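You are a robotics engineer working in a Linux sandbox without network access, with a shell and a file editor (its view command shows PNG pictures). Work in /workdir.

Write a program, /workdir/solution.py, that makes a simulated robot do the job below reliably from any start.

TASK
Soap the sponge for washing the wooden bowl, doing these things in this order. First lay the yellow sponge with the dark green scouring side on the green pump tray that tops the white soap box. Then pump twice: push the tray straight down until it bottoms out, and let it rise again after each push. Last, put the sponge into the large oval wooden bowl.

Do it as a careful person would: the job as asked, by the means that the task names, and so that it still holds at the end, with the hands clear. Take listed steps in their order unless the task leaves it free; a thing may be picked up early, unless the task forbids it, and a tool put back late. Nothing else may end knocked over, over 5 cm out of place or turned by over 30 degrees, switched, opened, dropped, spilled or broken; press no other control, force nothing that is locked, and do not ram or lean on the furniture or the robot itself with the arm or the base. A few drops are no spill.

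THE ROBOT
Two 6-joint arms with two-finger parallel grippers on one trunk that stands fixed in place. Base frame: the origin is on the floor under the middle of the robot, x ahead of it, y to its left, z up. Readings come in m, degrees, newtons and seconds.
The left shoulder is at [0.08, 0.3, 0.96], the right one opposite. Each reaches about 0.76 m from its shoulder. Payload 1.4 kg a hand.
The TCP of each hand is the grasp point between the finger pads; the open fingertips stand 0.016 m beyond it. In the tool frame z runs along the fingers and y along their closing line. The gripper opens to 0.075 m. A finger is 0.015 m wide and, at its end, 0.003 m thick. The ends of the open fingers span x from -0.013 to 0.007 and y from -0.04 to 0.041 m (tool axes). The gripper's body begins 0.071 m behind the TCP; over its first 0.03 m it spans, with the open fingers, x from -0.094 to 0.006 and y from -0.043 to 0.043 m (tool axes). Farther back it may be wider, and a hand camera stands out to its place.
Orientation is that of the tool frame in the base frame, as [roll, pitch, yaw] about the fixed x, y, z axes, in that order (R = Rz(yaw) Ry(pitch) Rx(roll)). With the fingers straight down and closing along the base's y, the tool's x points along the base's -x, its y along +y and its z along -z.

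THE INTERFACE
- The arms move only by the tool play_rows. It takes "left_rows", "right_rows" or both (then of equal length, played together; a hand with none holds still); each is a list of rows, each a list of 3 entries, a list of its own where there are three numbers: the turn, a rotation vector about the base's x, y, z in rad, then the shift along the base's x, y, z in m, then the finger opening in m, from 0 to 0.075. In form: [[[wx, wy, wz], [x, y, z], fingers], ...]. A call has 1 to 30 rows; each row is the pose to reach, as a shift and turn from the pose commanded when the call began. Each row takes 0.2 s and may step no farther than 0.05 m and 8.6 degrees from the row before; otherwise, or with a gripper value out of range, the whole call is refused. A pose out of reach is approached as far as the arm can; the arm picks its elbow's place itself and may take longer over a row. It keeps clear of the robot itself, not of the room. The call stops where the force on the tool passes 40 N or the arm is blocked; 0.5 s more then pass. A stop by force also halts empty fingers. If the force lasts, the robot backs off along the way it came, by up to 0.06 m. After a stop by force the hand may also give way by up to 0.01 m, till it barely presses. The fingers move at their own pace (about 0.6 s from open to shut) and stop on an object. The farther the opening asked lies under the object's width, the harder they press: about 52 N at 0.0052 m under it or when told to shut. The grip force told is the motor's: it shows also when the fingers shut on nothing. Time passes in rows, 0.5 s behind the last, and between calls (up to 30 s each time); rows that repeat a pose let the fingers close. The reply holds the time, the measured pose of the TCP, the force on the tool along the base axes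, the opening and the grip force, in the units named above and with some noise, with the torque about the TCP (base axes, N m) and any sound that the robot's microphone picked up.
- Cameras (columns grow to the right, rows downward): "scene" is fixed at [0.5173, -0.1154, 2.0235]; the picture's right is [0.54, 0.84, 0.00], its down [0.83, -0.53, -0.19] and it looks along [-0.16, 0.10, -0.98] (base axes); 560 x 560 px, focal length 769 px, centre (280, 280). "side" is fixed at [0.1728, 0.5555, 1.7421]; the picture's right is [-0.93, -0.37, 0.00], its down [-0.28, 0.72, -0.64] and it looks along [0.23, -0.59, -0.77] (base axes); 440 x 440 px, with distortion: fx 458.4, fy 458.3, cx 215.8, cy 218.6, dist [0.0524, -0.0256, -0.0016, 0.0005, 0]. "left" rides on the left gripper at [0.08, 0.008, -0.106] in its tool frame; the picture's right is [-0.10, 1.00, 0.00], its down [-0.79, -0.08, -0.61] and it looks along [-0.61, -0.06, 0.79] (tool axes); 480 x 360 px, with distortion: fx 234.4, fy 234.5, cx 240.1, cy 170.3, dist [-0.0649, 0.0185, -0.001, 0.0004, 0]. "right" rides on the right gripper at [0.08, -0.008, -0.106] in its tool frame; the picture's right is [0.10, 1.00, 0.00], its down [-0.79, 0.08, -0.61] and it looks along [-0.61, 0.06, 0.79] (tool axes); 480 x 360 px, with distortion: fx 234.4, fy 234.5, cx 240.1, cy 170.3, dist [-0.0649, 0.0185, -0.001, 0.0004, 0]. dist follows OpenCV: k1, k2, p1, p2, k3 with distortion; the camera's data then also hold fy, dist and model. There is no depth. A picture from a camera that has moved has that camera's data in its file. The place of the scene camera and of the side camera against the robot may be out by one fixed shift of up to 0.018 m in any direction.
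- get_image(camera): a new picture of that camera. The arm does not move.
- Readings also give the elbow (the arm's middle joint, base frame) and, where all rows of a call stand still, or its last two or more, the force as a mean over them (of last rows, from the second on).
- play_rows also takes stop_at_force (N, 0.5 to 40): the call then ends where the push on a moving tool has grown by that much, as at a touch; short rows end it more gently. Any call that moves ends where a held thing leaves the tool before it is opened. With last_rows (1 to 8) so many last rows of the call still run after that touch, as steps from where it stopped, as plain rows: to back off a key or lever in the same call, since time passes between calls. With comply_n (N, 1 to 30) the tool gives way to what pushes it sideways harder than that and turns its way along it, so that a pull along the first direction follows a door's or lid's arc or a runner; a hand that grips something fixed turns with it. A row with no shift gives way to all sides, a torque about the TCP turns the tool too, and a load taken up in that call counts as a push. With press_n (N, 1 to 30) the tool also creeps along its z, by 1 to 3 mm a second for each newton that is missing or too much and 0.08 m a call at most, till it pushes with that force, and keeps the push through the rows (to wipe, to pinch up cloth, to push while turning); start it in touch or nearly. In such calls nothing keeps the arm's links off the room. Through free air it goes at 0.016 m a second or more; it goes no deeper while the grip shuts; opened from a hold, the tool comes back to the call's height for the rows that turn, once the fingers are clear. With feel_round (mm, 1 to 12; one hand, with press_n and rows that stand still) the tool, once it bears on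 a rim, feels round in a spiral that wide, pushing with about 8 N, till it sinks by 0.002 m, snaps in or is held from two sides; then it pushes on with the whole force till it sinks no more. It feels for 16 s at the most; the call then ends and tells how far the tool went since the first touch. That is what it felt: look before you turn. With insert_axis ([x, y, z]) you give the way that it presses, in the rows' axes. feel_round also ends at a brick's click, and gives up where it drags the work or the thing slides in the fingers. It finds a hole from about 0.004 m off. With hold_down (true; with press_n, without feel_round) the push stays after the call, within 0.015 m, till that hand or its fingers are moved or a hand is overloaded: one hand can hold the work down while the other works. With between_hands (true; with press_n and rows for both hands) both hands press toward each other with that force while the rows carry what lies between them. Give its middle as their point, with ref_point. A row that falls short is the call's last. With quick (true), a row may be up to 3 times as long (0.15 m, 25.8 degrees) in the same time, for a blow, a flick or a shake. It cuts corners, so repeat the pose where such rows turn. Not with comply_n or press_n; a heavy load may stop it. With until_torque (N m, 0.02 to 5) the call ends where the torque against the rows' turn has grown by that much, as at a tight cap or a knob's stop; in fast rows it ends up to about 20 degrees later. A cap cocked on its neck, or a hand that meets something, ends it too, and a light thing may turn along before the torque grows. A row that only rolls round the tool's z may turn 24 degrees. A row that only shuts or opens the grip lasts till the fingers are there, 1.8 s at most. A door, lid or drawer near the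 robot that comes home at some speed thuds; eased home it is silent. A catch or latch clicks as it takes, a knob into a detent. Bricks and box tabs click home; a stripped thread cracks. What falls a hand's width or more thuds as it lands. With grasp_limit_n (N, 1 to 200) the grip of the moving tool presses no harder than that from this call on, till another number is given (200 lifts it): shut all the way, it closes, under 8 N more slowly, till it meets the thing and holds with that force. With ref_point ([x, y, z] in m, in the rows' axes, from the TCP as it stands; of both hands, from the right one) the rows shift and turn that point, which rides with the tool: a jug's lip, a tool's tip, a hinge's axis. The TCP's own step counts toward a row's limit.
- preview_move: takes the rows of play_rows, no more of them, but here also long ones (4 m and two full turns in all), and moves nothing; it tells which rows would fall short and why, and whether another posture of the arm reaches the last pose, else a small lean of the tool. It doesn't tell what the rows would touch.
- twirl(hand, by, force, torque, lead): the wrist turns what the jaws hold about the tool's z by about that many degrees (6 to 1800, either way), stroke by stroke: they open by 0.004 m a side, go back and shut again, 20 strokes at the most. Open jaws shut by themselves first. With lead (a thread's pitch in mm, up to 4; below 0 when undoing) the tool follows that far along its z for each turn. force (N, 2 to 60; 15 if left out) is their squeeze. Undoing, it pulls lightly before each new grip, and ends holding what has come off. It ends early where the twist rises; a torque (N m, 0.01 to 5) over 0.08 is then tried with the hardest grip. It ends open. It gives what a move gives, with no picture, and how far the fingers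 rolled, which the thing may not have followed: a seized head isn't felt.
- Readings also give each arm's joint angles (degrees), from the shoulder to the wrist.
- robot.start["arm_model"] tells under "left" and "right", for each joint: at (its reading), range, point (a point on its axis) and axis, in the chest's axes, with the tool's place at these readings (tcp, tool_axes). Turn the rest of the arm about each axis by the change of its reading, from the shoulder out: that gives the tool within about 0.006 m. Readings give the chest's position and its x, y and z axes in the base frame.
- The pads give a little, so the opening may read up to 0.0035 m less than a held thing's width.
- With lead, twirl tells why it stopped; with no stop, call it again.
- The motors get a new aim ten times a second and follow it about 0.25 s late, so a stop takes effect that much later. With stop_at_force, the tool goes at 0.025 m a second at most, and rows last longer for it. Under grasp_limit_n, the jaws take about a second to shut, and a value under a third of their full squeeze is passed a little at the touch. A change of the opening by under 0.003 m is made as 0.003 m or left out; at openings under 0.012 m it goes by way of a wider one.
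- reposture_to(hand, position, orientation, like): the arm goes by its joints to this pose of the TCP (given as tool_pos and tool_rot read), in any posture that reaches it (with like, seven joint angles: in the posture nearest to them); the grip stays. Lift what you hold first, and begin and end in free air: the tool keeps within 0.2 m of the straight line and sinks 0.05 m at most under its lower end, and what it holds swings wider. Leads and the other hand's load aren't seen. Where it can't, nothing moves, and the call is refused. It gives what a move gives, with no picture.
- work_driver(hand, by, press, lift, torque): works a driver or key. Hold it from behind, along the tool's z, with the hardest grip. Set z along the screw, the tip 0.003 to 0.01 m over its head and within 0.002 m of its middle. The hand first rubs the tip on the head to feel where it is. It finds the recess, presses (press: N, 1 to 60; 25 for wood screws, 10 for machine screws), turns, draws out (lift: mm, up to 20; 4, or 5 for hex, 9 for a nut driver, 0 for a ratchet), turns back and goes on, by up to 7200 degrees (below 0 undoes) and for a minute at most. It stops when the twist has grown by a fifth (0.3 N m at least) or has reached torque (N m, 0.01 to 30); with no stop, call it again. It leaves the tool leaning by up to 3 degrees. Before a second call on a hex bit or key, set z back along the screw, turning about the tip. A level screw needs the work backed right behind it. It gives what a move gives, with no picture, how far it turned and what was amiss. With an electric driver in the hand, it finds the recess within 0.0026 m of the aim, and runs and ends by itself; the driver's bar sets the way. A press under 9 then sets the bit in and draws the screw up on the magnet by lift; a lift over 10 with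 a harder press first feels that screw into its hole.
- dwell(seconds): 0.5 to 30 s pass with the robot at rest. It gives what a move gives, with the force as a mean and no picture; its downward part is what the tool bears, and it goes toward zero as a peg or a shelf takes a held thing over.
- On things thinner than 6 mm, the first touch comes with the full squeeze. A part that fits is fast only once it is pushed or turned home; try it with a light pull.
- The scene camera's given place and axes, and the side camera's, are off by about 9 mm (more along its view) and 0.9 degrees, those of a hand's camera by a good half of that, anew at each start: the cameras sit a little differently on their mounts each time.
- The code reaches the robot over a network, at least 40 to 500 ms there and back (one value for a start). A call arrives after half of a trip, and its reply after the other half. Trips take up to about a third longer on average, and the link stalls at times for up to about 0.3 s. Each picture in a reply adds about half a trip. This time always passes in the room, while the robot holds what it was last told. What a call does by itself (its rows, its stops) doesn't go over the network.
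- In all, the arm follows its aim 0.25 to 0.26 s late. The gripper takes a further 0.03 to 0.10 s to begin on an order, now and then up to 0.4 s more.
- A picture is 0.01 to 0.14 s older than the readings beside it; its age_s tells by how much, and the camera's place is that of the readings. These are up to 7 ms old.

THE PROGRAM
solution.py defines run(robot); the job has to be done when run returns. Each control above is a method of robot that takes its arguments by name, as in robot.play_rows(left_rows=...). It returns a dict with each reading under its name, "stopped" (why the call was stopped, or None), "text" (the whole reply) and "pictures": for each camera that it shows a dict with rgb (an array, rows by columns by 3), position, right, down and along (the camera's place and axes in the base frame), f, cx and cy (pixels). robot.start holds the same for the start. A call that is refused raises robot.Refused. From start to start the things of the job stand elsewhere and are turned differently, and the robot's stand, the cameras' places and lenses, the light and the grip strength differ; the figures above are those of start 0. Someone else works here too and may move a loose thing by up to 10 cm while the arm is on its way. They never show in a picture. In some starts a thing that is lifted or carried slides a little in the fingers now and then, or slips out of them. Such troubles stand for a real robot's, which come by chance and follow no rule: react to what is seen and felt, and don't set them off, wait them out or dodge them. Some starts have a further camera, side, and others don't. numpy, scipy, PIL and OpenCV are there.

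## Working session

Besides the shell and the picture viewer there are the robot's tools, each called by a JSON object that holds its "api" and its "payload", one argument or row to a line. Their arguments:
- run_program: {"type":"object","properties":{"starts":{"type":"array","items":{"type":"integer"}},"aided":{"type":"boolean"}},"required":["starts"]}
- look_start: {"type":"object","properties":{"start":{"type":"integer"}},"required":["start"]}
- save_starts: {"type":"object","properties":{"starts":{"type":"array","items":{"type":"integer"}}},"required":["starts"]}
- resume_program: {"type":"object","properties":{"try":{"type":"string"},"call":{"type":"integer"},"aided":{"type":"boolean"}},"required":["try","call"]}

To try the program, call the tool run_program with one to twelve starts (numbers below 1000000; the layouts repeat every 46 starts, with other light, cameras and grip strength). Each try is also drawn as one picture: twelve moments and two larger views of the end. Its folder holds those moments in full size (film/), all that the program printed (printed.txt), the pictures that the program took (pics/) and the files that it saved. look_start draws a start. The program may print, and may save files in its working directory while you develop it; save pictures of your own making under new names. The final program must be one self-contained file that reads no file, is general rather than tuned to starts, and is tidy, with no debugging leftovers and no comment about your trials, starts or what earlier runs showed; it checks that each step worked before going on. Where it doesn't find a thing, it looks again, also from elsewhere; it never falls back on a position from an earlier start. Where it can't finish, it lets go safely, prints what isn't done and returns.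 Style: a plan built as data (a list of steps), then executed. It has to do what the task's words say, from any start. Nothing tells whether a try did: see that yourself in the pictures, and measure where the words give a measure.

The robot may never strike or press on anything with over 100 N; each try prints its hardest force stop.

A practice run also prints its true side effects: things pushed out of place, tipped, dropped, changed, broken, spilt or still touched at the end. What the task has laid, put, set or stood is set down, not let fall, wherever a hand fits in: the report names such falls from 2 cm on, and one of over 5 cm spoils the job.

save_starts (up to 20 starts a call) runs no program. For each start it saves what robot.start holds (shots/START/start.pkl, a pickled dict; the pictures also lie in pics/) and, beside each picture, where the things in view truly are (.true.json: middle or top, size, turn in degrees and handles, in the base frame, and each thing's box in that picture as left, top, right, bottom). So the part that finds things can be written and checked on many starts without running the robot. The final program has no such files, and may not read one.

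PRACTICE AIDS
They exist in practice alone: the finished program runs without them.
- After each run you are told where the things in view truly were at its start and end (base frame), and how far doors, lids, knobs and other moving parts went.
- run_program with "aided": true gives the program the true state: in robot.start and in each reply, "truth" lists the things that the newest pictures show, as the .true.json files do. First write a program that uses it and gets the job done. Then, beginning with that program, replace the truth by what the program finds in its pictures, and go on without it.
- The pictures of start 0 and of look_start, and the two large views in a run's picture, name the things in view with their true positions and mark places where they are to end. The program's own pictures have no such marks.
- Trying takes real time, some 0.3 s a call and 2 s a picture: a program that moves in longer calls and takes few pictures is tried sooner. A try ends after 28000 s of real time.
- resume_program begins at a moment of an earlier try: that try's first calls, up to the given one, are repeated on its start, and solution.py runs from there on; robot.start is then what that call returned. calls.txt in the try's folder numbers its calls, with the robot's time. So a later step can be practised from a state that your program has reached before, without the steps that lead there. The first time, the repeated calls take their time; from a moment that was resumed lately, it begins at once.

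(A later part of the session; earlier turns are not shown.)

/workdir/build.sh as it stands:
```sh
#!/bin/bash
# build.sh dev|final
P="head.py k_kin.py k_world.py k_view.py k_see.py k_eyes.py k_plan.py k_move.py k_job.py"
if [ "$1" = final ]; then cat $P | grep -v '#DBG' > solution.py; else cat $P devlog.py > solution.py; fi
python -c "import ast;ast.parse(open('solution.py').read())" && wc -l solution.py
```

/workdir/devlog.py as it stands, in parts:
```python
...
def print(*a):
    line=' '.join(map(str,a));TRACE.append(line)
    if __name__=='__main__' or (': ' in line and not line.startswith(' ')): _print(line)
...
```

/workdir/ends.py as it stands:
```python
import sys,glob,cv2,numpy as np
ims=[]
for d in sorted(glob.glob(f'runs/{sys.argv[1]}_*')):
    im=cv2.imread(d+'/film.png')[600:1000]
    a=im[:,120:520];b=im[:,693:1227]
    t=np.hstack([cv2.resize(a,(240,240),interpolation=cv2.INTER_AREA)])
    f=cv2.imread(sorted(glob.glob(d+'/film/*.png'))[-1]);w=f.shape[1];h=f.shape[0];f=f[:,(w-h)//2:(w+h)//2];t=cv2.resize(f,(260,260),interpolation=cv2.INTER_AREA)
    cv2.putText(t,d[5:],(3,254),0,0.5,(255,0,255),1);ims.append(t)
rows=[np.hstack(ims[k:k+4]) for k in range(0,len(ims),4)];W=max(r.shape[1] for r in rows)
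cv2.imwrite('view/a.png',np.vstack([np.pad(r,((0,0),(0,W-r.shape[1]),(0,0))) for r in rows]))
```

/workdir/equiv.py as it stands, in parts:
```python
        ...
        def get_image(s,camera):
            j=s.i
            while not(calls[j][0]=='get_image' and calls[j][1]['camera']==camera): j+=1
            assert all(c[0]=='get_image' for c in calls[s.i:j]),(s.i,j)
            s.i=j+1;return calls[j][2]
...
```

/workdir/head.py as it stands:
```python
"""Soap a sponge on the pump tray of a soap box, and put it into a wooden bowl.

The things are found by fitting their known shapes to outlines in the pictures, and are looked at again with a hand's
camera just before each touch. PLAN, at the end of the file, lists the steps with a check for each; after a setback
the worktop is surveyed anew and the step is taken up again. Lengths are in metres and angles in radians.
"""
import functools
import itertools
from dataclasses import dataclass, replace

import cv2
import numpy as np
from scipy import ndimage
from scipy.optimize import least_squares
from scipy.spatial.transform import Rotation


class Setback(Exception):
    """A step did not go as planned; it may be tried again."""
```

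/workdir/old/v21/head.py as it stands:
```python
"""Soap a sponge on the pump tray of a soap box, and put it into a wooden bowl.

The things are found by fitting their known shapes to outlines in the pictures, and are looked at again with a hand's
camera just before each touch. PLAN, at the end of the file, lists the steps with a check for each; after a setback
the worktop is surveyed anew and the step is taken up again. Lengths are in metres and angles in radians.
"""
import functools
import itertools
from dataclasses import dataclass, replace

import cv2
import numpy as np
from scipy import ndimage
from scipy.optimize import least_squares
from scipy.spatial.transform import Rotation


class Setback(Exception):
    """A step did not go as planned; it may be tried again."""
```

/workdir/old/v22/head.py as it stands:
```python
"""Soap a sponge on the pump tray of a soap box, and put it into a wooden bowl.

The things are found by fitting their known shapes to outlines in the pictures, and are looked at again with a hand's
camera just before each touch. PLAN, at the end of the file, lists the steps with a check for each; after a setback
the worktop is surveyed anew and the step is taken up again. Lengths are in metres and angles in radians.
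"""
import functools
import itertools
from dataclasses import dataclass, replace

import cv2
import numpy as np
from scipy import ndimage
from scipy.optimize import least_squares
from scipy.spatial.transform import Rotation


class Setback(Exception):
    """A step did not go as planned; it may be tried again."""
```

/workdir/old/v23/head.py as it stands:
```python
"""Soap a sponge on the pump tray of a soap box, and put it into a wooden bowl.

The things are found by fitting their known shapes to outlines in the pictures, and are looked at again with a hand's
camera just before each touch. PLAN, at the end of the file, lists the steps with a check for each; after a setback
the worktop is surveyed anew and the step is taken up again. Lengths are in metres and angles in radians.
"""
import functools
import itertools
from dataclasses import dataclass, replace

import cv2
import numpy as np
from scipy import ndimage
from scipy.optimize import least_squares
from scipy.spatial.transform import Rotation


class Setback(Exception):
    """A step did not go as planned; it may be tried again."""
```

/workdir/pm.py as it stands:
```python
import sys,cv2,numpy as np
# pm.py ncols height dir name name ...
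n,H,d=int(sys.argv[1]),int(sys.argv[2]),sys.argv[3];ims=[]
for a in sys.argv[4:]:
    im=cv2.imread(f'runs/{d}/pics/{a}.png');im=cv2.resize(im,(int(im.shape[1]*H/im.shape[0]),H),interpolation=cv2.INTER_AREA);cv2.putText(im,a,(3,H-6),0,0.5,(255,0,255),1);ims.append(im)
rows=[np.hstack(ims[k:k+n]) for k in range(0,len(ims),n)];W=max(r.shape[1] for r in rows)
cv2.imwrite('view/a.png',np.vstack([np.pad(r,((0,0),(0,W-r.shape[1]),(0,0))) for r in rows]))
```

View /workdir/view/a.png

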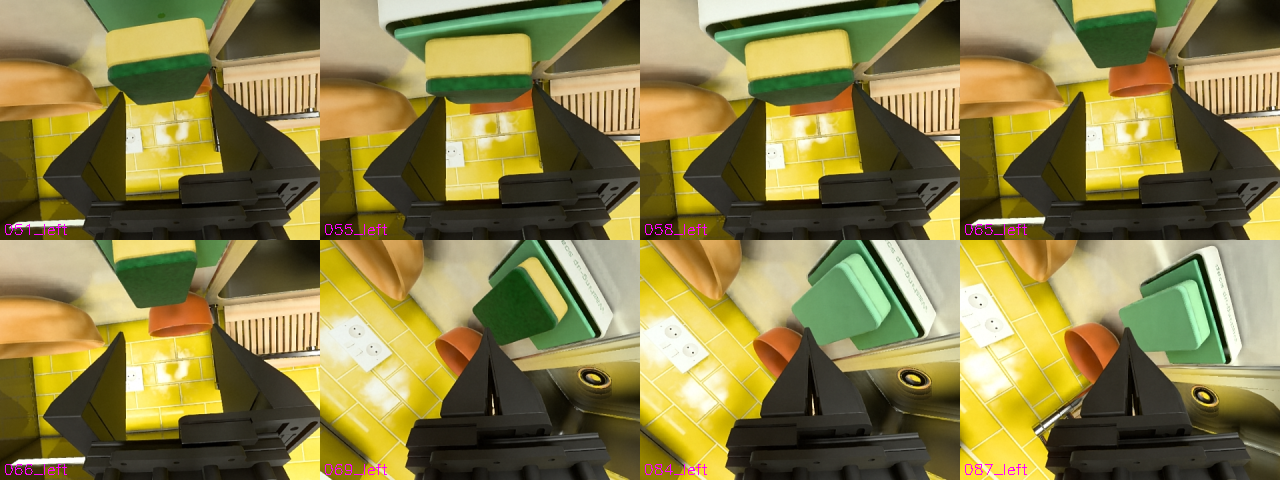

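```bash
cd /workdir && mkdir -p old/v24 && cp head.py k_*.py old/v24/ && ./build.sh final && awk 'length>120' solution.py; grep -n "link.robot\.\|DBG\|truth" solution.py; diff solution.py runs/041_start236/solution.py
```

```text
1737 solution.py
1465,1466c1465,1466
<         """Take the open fingers away from the sponge in short legs, keeping them centred on it; tells their way."""
<         sponge, tool, way = self.room.sponge, arm.tool, []
---
>         """Take the open fingers away from the sponge in short legs, keeping them centred on it."""
>         sponge, tool = self.room.sponge, arm.tool
1472,1474c1472
<             way.append(tool.shifted(height * out))
<             arm.line(way[-1], 0.004)
<         return way
---
>             arm.line(tool.shifted(height * out), 0.004)
1481c1479
<         way = []
---
>         tool = arm.tool
1484c1482
<             for tool in reversed(way):
---
>             if attempt:
1486c1484
<             way = self.draw_off(arm)
---
>             self.draw_off(arm)
1594a1593,1594
>         if not self.eyes.soaped:
>             self.strokes = 0
1603,1604d1602
<         if not self.eyes.soaped:
<             self.strokes = 0
1647,1648c1645,1646
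<             for share in (0.0, 0.25, 0.55, 1.0):
<                 arm.move(tool.shifted(0.01 * UP + share * away), 0.005)
---
>             arm.line(tool.shifted(0.01 * UP))
>             arm.line(tool.shifted(away))
```

{"api": "run_program", "payload": {
  "starts": [229,244]
}}

```text
start 229: the program ran to its end; ended at 248 s after 143 calls; force stops 0; side effects: none; picture: runs/045_start229/film.png
truly, at the start (base frame, m): sponge middle [0.44, 0.007, 0.926]; washing-up soap caddy middle [0.588, 0.029, 0.93], turned -91.0 degrees; soap caddy tray middle [0.588, 0.029, 0.954], slid to -0.0 (shut 0.0, open 0.008); wooden dough bowl middle [0.746, -0.283, 0.962], turned -89.0 degrees; linen top drawer middle [0.603, -0.206, 0.755], slid to 0.0 (shut 0.0, open 0.43); sink cupboard right door middle [0.409, 0.251, 0.512], turned to 0.0 degrees (shut 0.0, open 105.0)
truly, at the end (base frame, m): sponge middle [0.72, -0.283, 0.969]; washing-up soap caddy middle [0.588, 0.029, 0.93], turned -91.0 degrees; soap caddy tray middle [0.588, 0.029, 0.954], slid to -0.0 (shut 0.0, open 0.008); wooden dough bowl middle [0.746, -0.283, 0.962], turned -89.0 degrees
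truly, parts that move: soap caddy tray slides from 0 (shut) to 8 (open) mm: -0 at the start, -0 to 8 on the way, -0 at the end; linen top drawer slides from 0 (shut) to 430 (open) mm: 0 at the start, 0 to 0 on the way, 0 at the end; sink cupboard right door turns from 0 (shut) to 105 (open) degrees: 0 at the start, 0 to 0 on the way, 0 at the end; kitchen tap lever turns from 0 (shut) to 48 (open) degrees: -0 at the start, -0 to -0 on the way, -0 at the end; splashback socket switch turns from -7 (shut) to 7 (open) degrees: -7 at the start, -7 to -7 on the way, -7 at the end; second splashback socket switch turns from -7 (shut) to 7 (open) degrees: 7 at the start, 7 to 7 on the way, 7 at the end
Done: the sponge is soaped and lies in the bowl.

start 244: the program ran to its end; ended at 276 s after 178 calls; force stops 0; side effects: none; picture: runs/045_start244/film.png
truly, at the start (base frame, m): sponge middle [0.467, -0.037, 0.926]; washing-up soap caddy middle [0.542, 0.137, 0.93], turned 46.0 degrees; soap caddy tray middle [0.542, 0.137, 0.954], slid to -0.0 (shut 0.0, open 0.008); wooden dough bowl middle [0.72, -0.164, 0.962], turned -8.0 degrees; linen top drawer middle [0.603, -0.106, 0.755], slid to 0.0 (shut 0.0, open 0.43); sink cupboard right door middle [0.409, 0.351, 0.512], turned to 0.0 degrees (shut 0.0, open 105.0)
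truly, at the end (base frame, m): sponge middle [0.651, -0.134, 0.952]; washing-up soap caddy middle [0.542, 0.137, 0.93], turned 46.0 degrees; soap caddy tray middle [0.542, 0.137, 0.954], slid to -0.0 (shut 0.0, open 0.008); wooden dough bowl middle [0.709, -0.158, 0.962], turned 0.0 degrees
truly, parts that move: soap caddy tray slides from 0 (shut) to 8 (open) mm: -0 at the start, -0 to 8 on the way, -0 at the end; linen top drawer slides from 0 (shut) to 430 (open) mm: 0 at the start, 0 to 0 on the way, 0 at the end; sink cupboard right door turns from 0 (shut) to 105 (open) degrees: 0 at the start, 0 to 0 on the way, 0 at the end; linen middle drawer slides from 0 (shut) to 430 (open) mm: 0 at the start, 0 to 0 on the way, 0 at the end; kitchen tap lever turns from 0 (shut) to 48 (open) degrees: -0 at the start, -0 to -0 on the way, -0 at the end; second splashback socket switch turns from -7 (shut) to 7 (open) degrees: 7 at the start, 7 to 7 on the way, 7 at the end; splashback socket switch turns from -7 (shut) to 7 (open) degrees: -7 at the start, -7 to -7 on the way, -7 at the end
Done: the sponge is soaped and lies in the bowl.
```

```bash
cd /workdir && export OMP_NUM_THREADS=1; python strokes.py '045*'; for s in 229 244; do python pm.py 6 170 045_start$s $(ls runs/045_start$s/pics | grep 'left.png' | sed 's/.png//' | awk -F_ '$1>=30 && $1<=135' | head -18); cp view/a.png view/s$s.png; done; python -c "
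import cv2,numpy as np
a,b=[cv2.imread(f'view/s{s}.png') for s in (229,244)];cv2.imwrite('view/a.png',np.vstack([a,b]))"
```

```text
045_start229 0
045_start244 4 125_l 137_l 139_l 152_l
```

View /workdir/view/a.png

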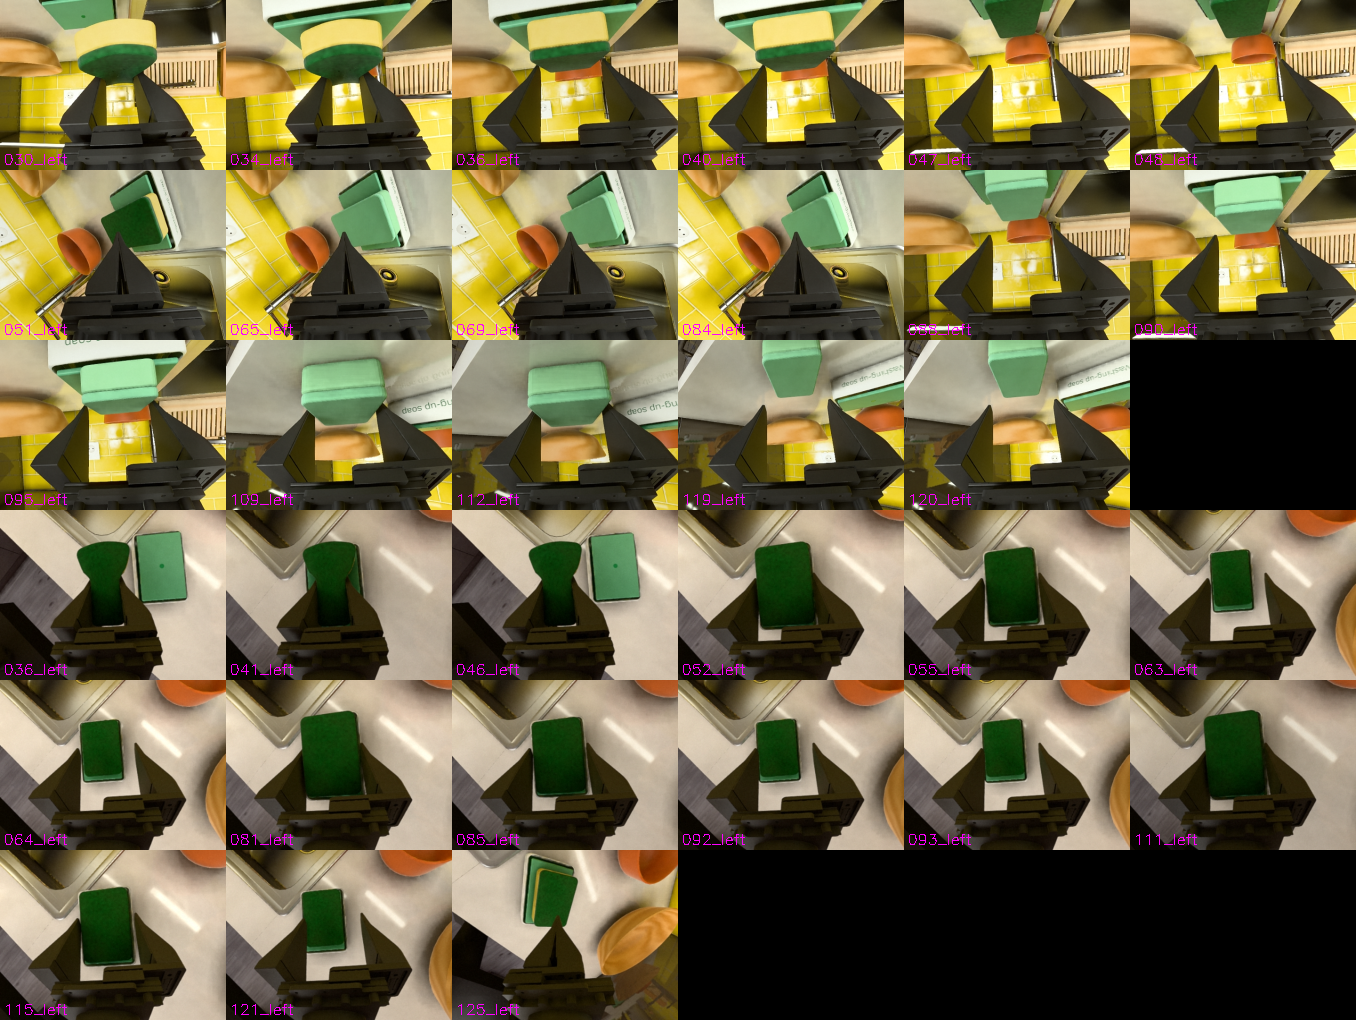

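{"api": "run_program", "payload": {
  "starts": [300,301,302,303,304,305,306,307,308,309,310,311]
}}

```text
start 300: the program ran to its end; ended at 251 s after 140 calls; force stops 0; side effects: none; picture: runs/046_start300/film.png
truly, at the start (base frame, m): sponge middle [0.515, 0.02, 0.926]; washing-up soap caddy middle [0.544, 0.157, 0.93], turned 120.0 degrees; soap caddy tray middle [0.544, 0.157, 0.954], slid to -0.0 (shut 0.0, open 0.008); wooden dough bowl middle [0.591, -0.229, 0.962], turned -174.0 degrees; linen top drawer middle [0.553, -0.056, 0.755], slid to 0.0 (shut 0.0, open 0.43)
truly, at the end (base frame, m): sponge middle [0.645, -0.221, 0.945]; washing-up soap caddy middle [0.544, 0.157, 0.93], turned 120.0 degrees; soap caddy tray middle [0.544, 0.157, 0.954], slid to -0.0 (shut 0.0, open 0.008); wooden dough bowl middle [0.591, -0.229, 0.962], turned -174.0 degrees
truly, parts that move: soap caddy tray slides from 0 (shut) to 8 (open) mm: -0 at the start, -0 to 8 on the way, -0 at the end; linen top drawer slides from 0 (shut) to 430 (open) mm: 0 at the start, 0 to 0 on the way, 0 at the end; linen middle drawer slides from 0 (shut) to 430 (open) mm: 0 at the start, 0 to 0 on the way, 0 at the end; splashback socket switch turns from -7 (shut) to 7 (open) degrees: -7 at the start, -7 to -7 on the way, -7 at the end; second splashback socket switch turns from -7 (shut) to 7 (open) degrees: 7 at the start, 7 to 7 on the way, 7 at the end; kitchen tap lever turns from 0 (shut) to 48 (open) degrees: -0 at the start, -0 to -0 on the way, -0 at the end
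Done: the sponge is soaped and lies in the bowl.

start 301: the program ran to its end; ended at 247 s after 116 calls; force stops 0; side effects: none; picture: runs/046_start301/film.png
truly, at the start (base frame, m): sponge middle [0.416, 0.094, 0.926]; washing-up soap caddy middle [0.559, 0.114, 0.93], turned -109.0 degrees; soap caddy tray middle [0.559, 0.114, 0.954], slid to -0.0 (shut 0.0, open 0.008); wooden dough bowl middle [0.605, -0.214, 0.962], turned -116.0 degrees; linen top drawer middle [0.603, -0.106, 0.755], slid to 0.0 (shut 0.0, open 0.43); sink cupboard right door middle [0.409, 0.351, 0.512], turned to 0.0 degrees (shut 0.0, open 105.0)
truly, at the end (base frame, m): sponge middle [0.574, -0.24, 0.944]; washing-up soap caddy middle [0.559, 0.114, 0.93], turned -109.0 degrees; soap caddy tray middle [0.559, 0.114, 0.954], slid to -0.0 (shut 0.0, open 0.008); wooden dough bowl middle [0.605, -0.214, 0.962], turned -116.0 degrees
truly, parts that move: soap caddy tray slides from 0 (shut) to 8 (open) mm: -0 at the start, -0 to 8 on the way, -0 at the end; linen top drawer slides from 0 (shut) to 430 (open) mm: 0 at the start, 0 to 0 on the way, 0 at the end; sink cupboard right door turns from 0 (shut) to 105 (open) degrees: 0 at the start, 0 to 0 on the way, 0 at the end; kitchen tap lever turns from 0 (shut) to 48 (open) degrees: -0 at the start, -0 to -0 on the way, -0 at the end
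Done: the sponge is soaped and lies in the bowl.

start 302: the program ran to its end; ended at 245 s after 136 calls; force stops 0; side effects: none; picture: runs/046_start302/film.png
truly, at the start (base frame, m): sponge middle [0.522, -0.055, 0.926]; washing-up soap caddy middle [0.489, 0.17, 0.932], turned -169.0 degrees; soap caddy tray middle [0.489, 0.169, 0.955], slid to -0.0 (shut 0.0, open 0.008); wooden dough bowl middle [0.788, -0.227, 0.962], turned -122.0 degrees; linen top drawer middle [0.603, -0.106, 0.755], slid to 0.0 (shut 0.0, open 0.43); sink cupboard right door middle [0.409, 0.351, 0.512], turned to 0.0 degrees (shut 0.0, open 105.0)
truly, at the end (base frame, m): sponge middle [0.768, -0.242, 0.969]; washing-up soap caddy middle [0.489, 0.169, 0.932], turned -169.0 degrees; soap caddy tray middle [0.489, 0.169, 0.955], slid to -0.0 (shut 0.0, open 0.008); wooden dough bowl middle [0.788, -0.227, 0.962], turned -122.0 degrees
truly, parts that move: soap caddy tray slides from 0 (shut) to 8 (open) mm: -0 at the start, -0 to 8 on the way, -0 at the end; linen top drawer slides from 0 (shut) to 430 (open) mm: 0 at the start, 0 to 0 on the way, 0 at the end; sink cupboard right door turns from 0 (shut) to 105 (open) degrees: 0 at the start, 0 to 0 on the way, 0 at the end; linen middle drawer slides from 0 (shut) to 430 (open) mm: 0 at the start, 0 to 0 on the way, 0 at the end; second splashback socket switch turns from -7 (shut) to 7 (open) degrees: 7 at the start, 7 to 7 on the way, 7 at the end; splashback socket switch turns from -7 (shut) to 7 (open) degrees: -7 at the start, -7 to -7 on the way, -7 at the end
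Done: the sponge is soaped and lies in the bowl.

start 303: the program ran to its end; ended at 253 s after 138 calls; force stops 0; side effects: none; picture: runs/046_start303/film.png
truly, at the start (base frame, m): sponge middle [0.504, -0.065, 0.926]; washing-up soap caddy middle [0.495, 0.133, 0.93], turned -177.0 degrees; soap caddy tray middle [0.495, 0.133, 0.954], slid to -0.0 (shut 0.0, open 0.008); wooden dough bowl middle [0.81, -0.177, 0.962], turned -100.0 degrees; linen top drawer middle [0.603, -0.106, 0.755], slid to 0.0 (shut 0.0, open 0.43); sink cupboard right door middle [0.409, 0.351, 0.512], turned to 0.0 degrees (shut 0.0, open 105.0)
truly, at the end (base frame, m): sponge middle [0.781, -0.194, 0.969]; washing-up soap caddy middle [0.495, 0.133, 0.93], turned -177.0 degrees; soap caddy tray middle [0.495, 0.133, 0.954], slid to -0.0 (shut 0.0, open 0.008); wooden dough bowl middle [0.81, -0.177, 0.962], turned -100.0 degrees
truly, parts that move: soap caddy tray slides from 0 (shut) to 8 (open) mm: -0 at the start, -0 to 8 on the way, -0 at the end; linen top drawer slides from 0 (shut) to 430 (open) mm: 0 at the start, 0 to 0 on the way, 0 at the end; sink cupboard right door turns from 0 (shut) to 105 (open) degrees: 0 at the start, 0 to 0 on the way, 0 at the end; linen middle drawer slides from 0 (shut) to 430 (open) mm: 0 at the start, 0 to 0 on the way, 0 at the end; second splashback socket switch turns from -7 (shut) to 7 (open) degrees: 7 at the start, 7 to 7 on the way, 7 at the end; splashback socket switch turns from -7 (shut) to 7 (open) degrees: -7 at the start, -7 to -7 on the way, -7 at the end
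Done: the sponge is soaped and lies in the bowl.

start 304: the program ran to its end; ended at 221 s after 118 calls; force stops 1, the hardest at 40 N; side effects: none; picture: runs/046_start304/film.png
truly, at the start (base frame, m): sponge middle [0.534, -0.044, 0.926]; washing-up soap caddy middle [0.502, 0.104, 0.932], turned -112.0 degrees; soap caddy tray middle [0.502, 0.103, 0.955], slid to -0.0 (shut 0.0, open 0.008); wooden dough bowl middle [0.676, -0.283, 0.962], turned -18.0 degrees; linen top drawer middle [0.553, -0.156, 0.755], slid to 0.0 (shut 0.0, open 0.43)
truly, at the end (base frame, m): sponge middle [0.609, -0.275, 0.949]; washing-up soap caddy middle [0.502, 0.104, 0.932], turned -112.0 degrees; soap caddy tray middle [0.502, 0.103, 0.955], slid to -0.0 (shut 0.0, open 0.008); wooden dough bowl middle [0.676, -0.283, 0.962], turned -18.0 degrees
truly, parts that move: soap caddy tray slides from 0 (shut) to 8 (open) mm: -0 at the start, -0 to 8 on the way, -0 at the end; linen top drawer slides from 0 (shut) to 430 (open) mm: 0 at the start, 0 to 0 on the way, 0 at the end; kitchen tap lever turns from 0 (shut) to 48 (open) degrees: -0 at the start, -0 to -0 on the way, -0 at the end; splashback socket switch turns from -7 (shut) to 7 (open) degrees: -7 at the start, -7 to -7 on the way, -7 at the end
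put the sponge into the bowl: the right arm was stopped: stopped in row 4 (right hand): the force on the tool passed its limit at 40 N (the readings are from after the stop); the commanded pose is now the measured one
Done: the sponge is soaped and lies in the bowl.

start 305: the program ran to its end; ended at 330 s after 195 calls; force stops 0; side effects: none; picture: runs/046_start305/film.png
truly, at the start (base frame, m): sponge middle [0.468, 0.0, 0.926]; washing-up soap caddy middle [0.513, 0.161, 0.93], turned -60.0 degrees; soap caddy tray middle [0.513, 0.161, 0.954], slid to -0.0 (shut 0.0, open 0.008); wooden dough bowl middle [0.772, -0.174, 0.962], turned 146.0 degrees; linen top drawer middle [0.553, -0.056, 0.755], slid to 0.0 (shut 0.0, open 0.43)
truly, at the end (base frame, m): sponge middle [0.732, -0.166, 0.969]; washing-up soap caddy middle [0.513, 0.161, 0.93], turned -60.0 degrees; soap caddy tray middle [0.513, 0.161, 0.954], slid to -0.0 (shut 0.0, open 0.008); wooden dough bowl middle [0.772, -0.174, 0.962], turned 146.0 degrees
truly, parts that move: soap caddy tray slides from 0 (shut) to 8 (open) mm: -0 at the start, -0 to 8 on the way, -0 at the end; linen top drawer slides from 0 (shut) to 430 (open) mm: 0 at the start, 0 to 0 on the way, 0 at the end; linen middle drawer slides from 0 (shut) to 430 (open) mm: 0 at the start, 0 to 0 on the way, 0 at the end; splashback socket switch turns from -7 (shut) to 7 (open) degrees: -7 at the start, -7 to -7 on the way, -7 at the end; second splashback socket switch turns from -7 (shut) to 7 (open) degrees: 7 at the start, 7 to 7 on the way, 7 at the end
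put the sponge into the bowl: the bowl does not stay where it is
Done: the sponge is soaped and lies in the bowl.

start 306: the program ran to its end; ended at 228 s after 118 calls; force stops 0; side effects: none; picture: runs/046_start306/film.png
truly, at the start (base frame, m): sponge middle [0.434, -0.06, 0.926]; washing-up soap caddy middle [0.513, 0.082, 0.93], turned 65.0 degrees; soap caddy tray middle [0.513, 0.082, 0.954], slid to -0.0 (shut 0.0, open 0.008); wooden dough bowl middle [0.7, -0.209, 0.962], turned 87.0 degrees; linen top drawer middle [0.603, -0.156, 0.755], slid to 0.0 (shut 0.0, open 0.43); sink cupboard right door middle [0.409, 0.301, 0.512], turned to 0.0 degrees (shut 0.0, open 105.0)
truly, at the end (base frame, m): sponge middle [0.67, -0.221, 0.946]; washing-up soap caddy middle [0.513, 0.082, 0.93], turned 65.0 degrees; soap caddy tray middle [0.513, 0.082, 0.954], slid to -0.0 (shut 0.0, open 0.008); wooden dough bowl middle [0.7, -0.209, 0.962], turned 87.0 degrees
truly, parts that move: soap caddy tray slides from 0 (shut) to 8 (open) mm: -0 at the start, -0 to 8 on the way, -0 at the end; linen top drawer slides from 0 (shut) to 430 (open) mm: 0 at the start, 0 to 0 on the way, 0 at the end; sink cupboard right door turns from 0 (shut) to 105 (open) degrees: 0 at the start, 0 to 0 on the way, 0 at the end; second splashback socket switch turns from -7 (shut) to 7 (open) degrees: 7 at the start, 7 to 7 on the way, 7 at the end; splashback socket switch turns from -7 (shut) to 7 (open) degrees: -7 at the start, -7 to -7 on the way, -7 at the end
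Done: the sponge is soaped and lies in the bowl.

start 307: the program ran to its end; ended at 385 s after 168 calls; force stops 0; side effects: none; picture: runs/046_start307/film.png
truly, at the start (base frame, m): sponge middle [0.462, 0.058, 0.926]; washing-up soap caddy middle [0.648, 0.138, 0.93], turned -83.0 degrees; soap caddy tray middle [0.648, 0.138, 0.954], slid to -0.0 (shut 0.0, open 0.008); wooden dough bowl middle [0.79, -0.165, 0.962], turned 25.0 degrees; linen top drawer middle [0.603, -0.006, 0.755], slid to 0.0 (shut 0.0, open 0.43); sink cupboard right door middle [0.409, 0.451, 0.512], turned to 0.0 degrees (shut 0.0, open 105.0)
truly, at the end (base frame, m): sponge middle [0.741, -0.153, 0.969]; washing-up soap caddy middle [0.648, 0.138, 0.93], turned -83.0 degrees; soap caddy tray middle [0.648, 0.138, 0.954], slid to -0.0 (shut 0.0, open 0.008); wooden dough bowl middle [0.79, -0.165, 0.962], turned 25.0 degrees
truly, parts that move: soap caddy tray slides from 0 (shut) to 8 (open) mm: -0 at the start, -0 to 8 on the way, -0 at the end; linen top drawer slides from 0 (shut) to 430 (open) mm: 0 at the start, 0 to 0 on the way, 0 at the end; sink cupboard right door turns from 0 (shut) to 105 (open) degrees: 0 at the start, 0 to 0 on the way, 0 at the end; linen middle drawer slides from 0 (shut) to 430 (open) mm: 0 at the start, 0 to 0 on the way, 0 at the end; kitchen tap lever turns from 0 (shut) to 48 (open) degrees: -0 at the start, -0 to -0 on the way, -0 at the end; second splashback socket switch turns from -7 (shut) to 7 (open) degrees: 7 at the start, 7 to 7 on the way, 7 at the end; splashback socket switch turns from -7 (shut) to 7 (open) degrees: -7 at the start, -7 to -7 on the way, -7 at the end
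lay the sponge on the tray: the sponge or the soap box has been moved
Done: the sponge is soaped and lies in the bowl.

start 308: the program ran to its end; ended at 249 s after 138 calls; force stops 0; side effects: none; picture: runs/046_start308/film.png
truly, at the start (base frame, m): sponge middle [0.464, 0.012, 0.926]; washing-up soap caddy middle [0.508, 0.165, 0.932], turned 115.0 degrees; soap caddy tray middle [0.508, 0.164, 0.956], slid to -0.0 (shut 0.0, open 0.008); wooden dough bowl middle [0.768, -0.197, 0.962], turned 28.0 degrees; linen top drawer middle [0.553, -0.106, 0.755], slid to 0.0 (shut 0.0, open 0.43)
truly, at the end (base frame, m): sponge middle [0.709, -0.205, 0.969]; washing-up soap caddy middle [0.508, 0.165, 0.932], turned 115.0 degrees; soap caddy tray middle [0.508, 0.164, 0.956], slid to -0.0 (shut 0.0, open 0.008); wooden dough bowl middle [0.768, -0.197, 0.962], turned 28.0 degrees
truly, parts that move: soap caddy tray slides from 0 (shut) to 8 (open) mm: -0 at the start, -0 to 8 on the way, -0 at the end; linen top drawer slides from 0 (shut) to 430 (open) mm: 0 at the start, 0 to 0 on the way, 0 at the end; linen middle drawer slides from 0 (shut) to 430 (open) mm: 0 at the start, 0 to 0 on the way, 0 at the end; kitchen tap lever turns from 0 (shut) to 48 (open) degrees: -0 at the start, -0 to -0 on the way, -0 at the end; second splashback socket switch turns from -7 (shut) to 7 (open) degrees: 7 at the start, 7 to 7 on the way, 7 at the end; splashback socket switch turns from -7 (shut) to 7 (open) degrees: -7 at the start, -7 to -7 on the way, -7 at the end
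Done: the sponge is soaped and lies in the bowl.

start 309: the program ran to its end; ended at 326 s after 166 calls; force stops 0; side effects: none; picture: runs/046_start309/film.png
truly, at the start (base frame, m): sponge middle [0.397, 0.102, 0.926]; washing-up soap caddy middle [0.536, 0.146, 0.93], turned -92.0 degrees; soap caddy tray middle [0.536, 0.146, 0.954], slid to -0.0 (shut 0.0, open 0.008); wooden dough bowl middle [0.758, -0.186, 0.962], turned -61.0 degrees; linen top drawer middle [0.553, -0.056, 0.755], slid to 0.0 (shut 0.0, open 0.43)
truly, at the end (base frame, m): sponge middle [0.711, -0.188, 0.969]; washing-up soap caddy middle [0.536, 0.146, 0.93], turned -92.0 degrees; soap caddy tray middle [0.536, 0.146, 0.954], slid to -0.0 (shut 0.0, open 0.008); wooden dough bowl middle [0.758, -0.186, 0.962], turned -61.0 degrees
truly, parts that move: soap caddy tray slides from 0 (shut) to 8 (open) mm: -0 at the start, -0 to 8 on the way, -0 at the end; linen top drawer slides from 0 (shut) to 430 (open) mm: 0 at the start, 0 to 0 on the way, 0 at the end; splashback socket switch turns from -7 (shut) to 7 (open) degrees: -7 at the start, -7 to -7 on the way, -7 at the end; kitchen tap lever turns from 0 (shut) to 48 (open) degrees: -0 at the start, -0 to -0 on the way, -0 at the end; second splashback socket switch turns from -7 (shut) to 7 (open) degrees: 7 at the start, 7 to 7 on the way, 7 at the end
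put the sponge into the bowl: the sponge is not to be seen where it was
Done: the sponge is soaped and lies in the bowl.

start 310: the program ran to its end; ended at 272 s after 130 calls; force stops 0; side effects: none; picture: runs/046_start310/film.png
truly, at the start (base frame, m): sponge middle [0.37, -0.115, 0.926]; washing-up soap caddy middle [0.511, 0.079, 0.93], turned -116.0 degrees; soap caddy tray middle [0.511, 0.079, 0.954], slid to -0.0 (shut 0.0, open 0.008); wooden dough bowl middle [0.754, -0.207, 0.962], turned 5.0 degrees; linen top drawer middle [0.553, -0.156, 0.755], slid to 0.0 (shut 0.0, open 0.43); sink cupboard right door middle [0.359, 0.301, 0.512], turned to 0.0 degrees (shut 0.0, open 105.0); terracotta bowl middle [0.858, 0.06, 0.953], turned -90.0 degrees
truly, at the end (base frame, m): sponge middle [0.687, -0.185, 0.96]; washing-up soap caddy middle [0.511, 0.079, 0.93], turned -116.0 degrees; soap caddy tray middle [0.511, 0.079, 0.954], slid to -0.0 (shut 0.0, open 0.008); wooden dough bowl middle [0.753, -0.207, 0.962], turned 5.0 degrees
truly, parts that move: soap caddy tray slides from 0 (shut) to 8 (open) mm: -0 at the start, -0 to 8 on the way, -0 at the end; linen top drawer slides from 0 (shut) to 430 (open) mm: 0 at the start, 0 to 0 on the way, 0 at the end; sink cupboard right door turns from 0 (shut) to 105 (open) degrees: 0 at the start, 0 to 0 on the way, 0 at the end; kitchen tap lever turns from 0 (shut) to 48 (open) degrees: -0 at the start, -0 to -0 on the way, -0 at the end; second splashback socket switch turns from -7 (shut) to 7 (open) degrees: 7 at the start, 7 to 7 on the way, 7 at the end; splashback socket switch turns from -7 (shut) to 7 (open) degrees: -7 at the start, -7 to -7 on the way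, -7 at the end
Done: the sponge is soaped and lies in the bowl.

start 311: the program ran to its end; ended at 236 s after 133 calls; force stops 0; side effects: none; picture: runs/046_start311/film.png
truly, at the start (base frame, m): sponge middle [0.435, -0.066, 0.926]; washing-up soap caddy middle [0.545, -0.033, 0.93], turned -93.0 degrees; soap caddy tray middle [0.545, -0.033, 0.954], slid to -0.0 (shut 0.0, open 0.008); wooden dough bowl middle [0.742, -0.262, 0.962], turned -179.0 degrees; linen top drawer middle [0.603, -0.156, 0.755], slid to 0.0 (shut 0.0, open 0.43); sink cupboard right door middle [0.409, 0.301, 0.512], turned to 0.0 degrees (shut 0.0, open 105.0)
truly, at the end (base frame, m): sponge middle [0.675, -0.244, 0.953]; washing-up soap caddy middle [0.545, -0.033, 0.93], turned -93.0 degrees; soap caddy tray middle [0.545, -0.033, 0.954], slid to -0.0 (shut 0.0, open 0.008); wooden dough bowl middle [0.741, -0.262, 0.962], turned -179.0 degrees
truly, parts that move: soap caddy tray slides from 0 (shut) to 8 (open) mm: -0 at the start, -0 to 8 on the way, -0 at the end; linen top drawer slides from 0 (shut) to 430 (open) mm: 0 at the start, 0 to 0 on the way, 0 at the end; sink cupboard right door turns from 0 (shut) to 105 (open) degrees: 0 at the start, 0 to 0 on the way, 0 at the end; splashback socket switch turns from -7 (shut) to 7 (open) degrees: -7 at the start, -7 to -7 on the way, -7 at the end; second splashback socket switch turns from -7 (shut) to 7 (open) degrees: 7 at the start, 7 to 7 on the way, 7 at the end
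lay the sponge on the tray: the right arm was stopped: stopped in row 12 (right hand): the held thing left the tool; the commanded pose is now the measured one
Done: the sponge is soaped and lies in the bowl.
```

```bash
cd /workdir; cmp solution.py runs/046_start300/solution.py && echo same; export OMP_NUM_THREADS=1; python strokes.py '046*'; tail -42 runs/046_start304/calls.txt | tr '\n' ';'; echo; ls runs/046_start304/pics | grep png | tr '\n' ' '; python ends.py 046
```

```text
same
046_start300 4 057_l 070_l 073_l 084_l
046_start301 4 059_l 075_l 079_l 091_l
046_start302 4 056_l 065_l 068_l 079_l
046_start303 0
046_start304 4 063_l 074_l 077_l 091_l
046_start305 4 089_l 102_l 105_l 115_l
046_start306 4 058_l 073_l 077_l 089_l
046_start307 4 070_l 088_l 092_l 107_l
046_start308 4 059_l 070_l 073_l 084_l
046_start309 4 062_l 076_l 080_l 090_l
046_start310 4 070_l 082_l 085_l 097_l
046_start311 4 076_r 089_r 092_r 106_r
77 157.3 s play_rows;78 157.4 s get_image;79 159.2 s play_rows;80 159.3 s get_image;81 160.7 s play_rows;82 162.5 s play_rows;83 163.5 s play_rows;84 165.0 s play_rows;85 166.4 s play_rows;86 171.2 s play_rows;87 172.3 s play_rows;88 172.4 s get_image;89 172.6 s get_image;90 172.8 s get_image;91 177.4 s play_rows;92 178.6 s play_rows;93 178.7 s get_image;94 178.8 s get_image;95 182.9 s play_rows;96 183.0 s get_image;97 183.2 s get_image;98 185.3 s play_rows;99 186.1 s play_rows;100 186.2 s get_image;101 186.4 s get_image;102 189.0 s play_rows;103 190.0 s play_rows;104 191.0 s play_rows;105 192.2 s play_rows;106 193.8 s play_rows;107 194.6 s play_rows;108 196.4 s play_rows;109 197.9 s play_rows;110 203.2 s play_rows;111 204.4 s play_rows;112 208.5 s play_rows;113 208.6 s get_image;114 208.8 s get_image;115 208.9 s get_image;116 209.2 s get_image;117 218.1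 s play_rows;118 220.7 s play_rows;
000_left.png 000_right.png 000_scene.png 000_side.png 006_scene.png 007_side.png 008_left.png 009_right.png 014_right.png 017_right.png 021_right.png 031_right.png 036_right.png 041_right.png 047_right.png 051_right.png 058_right.png 059_right.png 063_left.png 074_left.png 077_left.png 091_left.png 095_right.png 098_right.png 100_right.png 109_right.png 110_scene.png 111_side.png 114_scene.png 115_side.png 117_scene.png 118_side.png 121_scene.png 122_side.png 136_scene.png 137_side.png 138_left.png 139_right.png 
```

View /workdir/view/a.png

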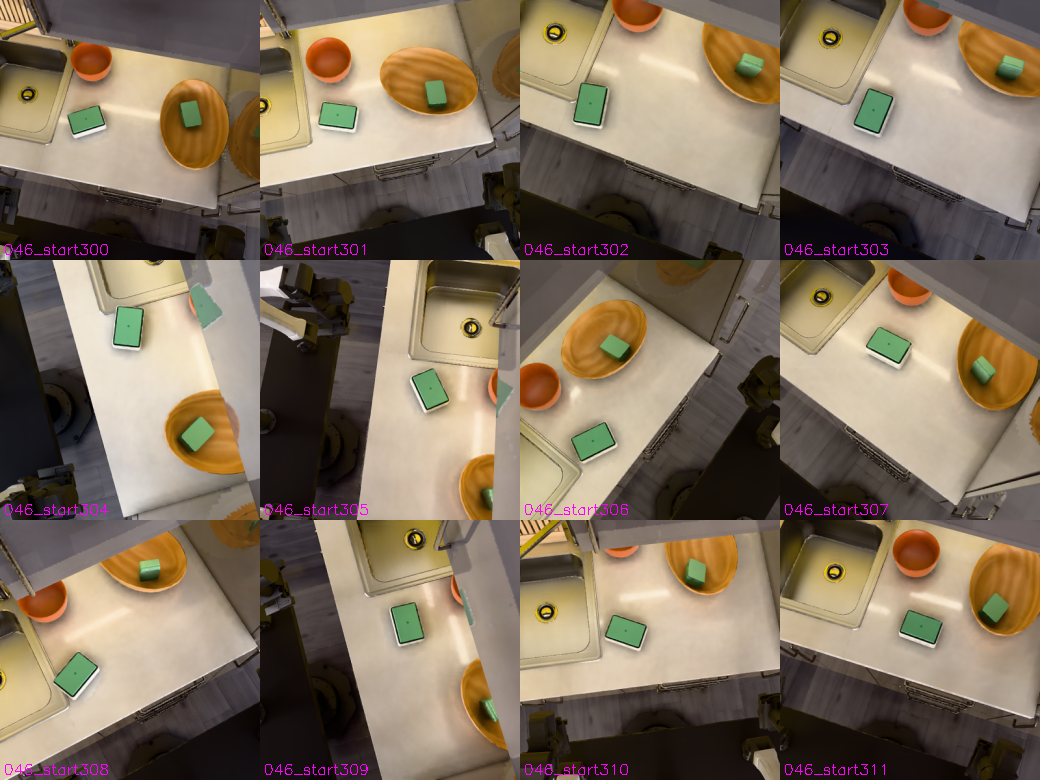

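```bash
cd /workdir && cat > solution.py <<'E'
def run(robot):
    s = robot.start
    for k in ("time_s", "stopped", "right_tool_pos", "right_tool_rot", "right_joint angles", "right_wrist_force", "right_finger_gap"):
        print(k, s.get(k))
    print([(t["name"], t["centre"]) for t in s.get("truth", [])][:4])
    for c in ("right", "side", "scene"):
        robot.get_image(camera=c)
E
ls runs/046_start304/film; cat runs/046_start304/printed.txt
```

```text
00_0s.png
01_13s.png
02_39s.png
03_54s.png
04_73s.png
05_96s.png
06_123s.png
07_149s.png
08_173s.png
09_183s.png
10_208s.png
11_221s.png
put the sponge into the bowl: the right arm was stopped: stopped in row 4 (right hand): the force on the tool passed its limit at 40 N (the readings are from after the stop); the commanded pose is now the measured one
Done: the sponge is soaped and lies in the bowl.
```

{"api": "resume_program", "payload": {
  "try": "046_start304",
  "call": 108,
  "aided": true
}}

```text
start 304: the program ran to its end; ended at 197 s after 3 calls; force stops 0; side effects: none; picture: runs/047_start304/film.png
truly, at the start (base frame, m): sponge middle [0.534, -0.044, 0.926]; washing-up soap caddy middle [0.502, 0.104, 0.932], turned -112.0 degrees; soap caddy tray middle [0.502, 0.103, 0.955], slid to -0.0 (shut 0.0, open 0.008); wooden dough bowl middle [0.676, -0.283, 0.962], turned -18.0 degrees; linen top drawer middle [0.553, -0.156, 0.755], slid to 0.0 (shut 0.0, open 0.43)
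truly, at the end (base frame, m): sponge middle [0.609, -0.275, 0.949]; washing-up soap caddy middle [0.502, 0.104, 0.932], turned -112.0 degrees; soap caddy tray middle [0.502, 0.103, 0.955], slid to -0.0 (shut 0.0, open 0.008); wooden dough bowl middle [0.676, -0.283, 0.962], turned -18.0 degrees; linen top drawer middle [0.553, -0.156, 0.755], slid to 0.0 (shut 0.0, open 0.43)
truly, parts that move: soap caddy tray slides from 0 (shut) to 8 (open) mm: -0 at the start, -0 to 8 on the way, -0 at the end; linen top drawer slides from 0 (shut) to 430 (open) mm: 0 at the start, 0 to 0 on the way, 0 at the end; kitchen tap lever turns from 0 (shut) to 48 (open) degrees: -0 at the start, -0 to -0 on the way, -0 at the end
time_s 196.4
stopped None
right_tool_pos [0.5946, -0.2916, 1.0375]
right_tool_rot [-173.5, 35.3, -144.0]
right_joint angles [-1.4, 47.3, 0.0, 27.8, 72.0, 75.1, -30.8]
right_wrist_force [-12.3, 0.9, -10.5]
right_finger_gap 0.0324
[('sponge', [0.609, -0.275, 0.949]), ('washing-up soap caddy', [0.502, 0.104, 0.932]), ('soap caddy tray', [0.502, 0.103, 0.955]), ('wooden dough bowl', [0.676, -0.283, 0.962])]
```

```bash
cd /workdir && head -3 solution.py && cp solution.py probe.py
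```

```text
def run(robot):
    s = robot.start
    for k in ("time_s", "stopped", "right_tool_pos", "right_tool_rot", "right_joint angles", "right_wrist_force", "right_finger_gap"):
```

{"api": "resume_program", "payload": {
  "try": "046_start304",
  "call": 109,
  "aided": true
}}

```text
start 304: the program ran to its end; ended at 198 s after 3 calls; force stops 1, the hardest at 40 N; side effects: none; picture: runs/048_start304/film.png
truly, at the start (base frame, m): sponge middle [0.534, -0.044, 0.926]; washing-up soap caddy middle [0.502, 0.104, 0.932], turned -112.0 degrees; soap caddy tray middle [0.502, 0.103, 0.955], slid to -0.0 (shut 0.0, open 0.008); wooden dough bowl middle [0.676, -0.283, 0.962], turned -18.0 degrees; linen top drawer middle [0.553, -0.156, 0.755], slid to 0.0 (shut 0.0, open 0.43)
truly, at the end (base frame, m): sponge middle [0.609, -0.275, 0.949]; washing-up soap caddy middle [0.502, 0.104, 0.932], turned -112.0 degrees; soap caddy tray middle [0.502, 0.103, 0.955], slid to -0.0 (shut 0.0, open 0.008); wooden dough bowl middle [0.676, -0.283, 0.962], turned -18.0 degrees; linen top drawer middle [0.553, -0.156, 0.755], slid to 0.0 (shut 0.0, open 0.43); terracotta bowl middle [0.78, 0.114, 0.953], turned -90.0 degrees
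truly, parts that move: soap caddy tray slides from 0 (shut) to 8 (open) mm: -0 at the start, -0 to -0 on the way, -0 at the end; linen top drawer slides from 0 (shut) to 430 (open) mm: 0 at the start, 0 to 0 on the way, 0 at the end
time_s 197.9
stopped stopped in row 4 (right hand): the force on the tool passed its limit at 40 N (the readings are from after the stop); the commanded pose is now the measured one
right_tool_pos [0.5952, -0.2819, 1.0275]
right_tool_rot [-177.6, 35.7, -147.2]
right_joint angles [-1.1, 47.7, 0.0, 29.5, 70.8, 73.1, -28.2]
right_wrist_force [12.3, -0.1, 4.6]
right_finger_gap 0.0324
[('sponge', [0.609, -0.275, 0.949]), ('washing-up soap caddy', [0.502, 0.104, 0.932]), ('soap caddy tray', [0.502, 0.103, 0.955]), ('wooden dough bowl', [0.676, -0.283, 0.962])]
```

```bash
cd /workdir && ./build.sh final && cmp solution.py runs/046_start300/solution.py && echo restored; ls runs/048_start304/pics runs/047_start304/pics | grep png | tr '\n' ' '; python - <<'E'
import cv2,glob,numpy as np
ims=[]
for d in ('047','048'):
    fs=sorted(glob.glob(f'runs/{d}_start304/pics/*.png'))[-3:]
    ims.append(np.hstack([cv2.resize(i,(int(i.shape[1]*360/i.shape[0]),360)) for i in map(cv2.imread,fs)]))
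W=max(i.shape[1] for i in ims);cv2.imwrite('view/a.png',np.vstack([np.pad(i,((0,0),(0,W-i.shape[1]),(0,0))) for i in ims]))
E
```

```text
1737 solution.py
restored
133_right.png 134_side.png 135_scene.png 135_right.png 136_side.png 137_scene.png 
```

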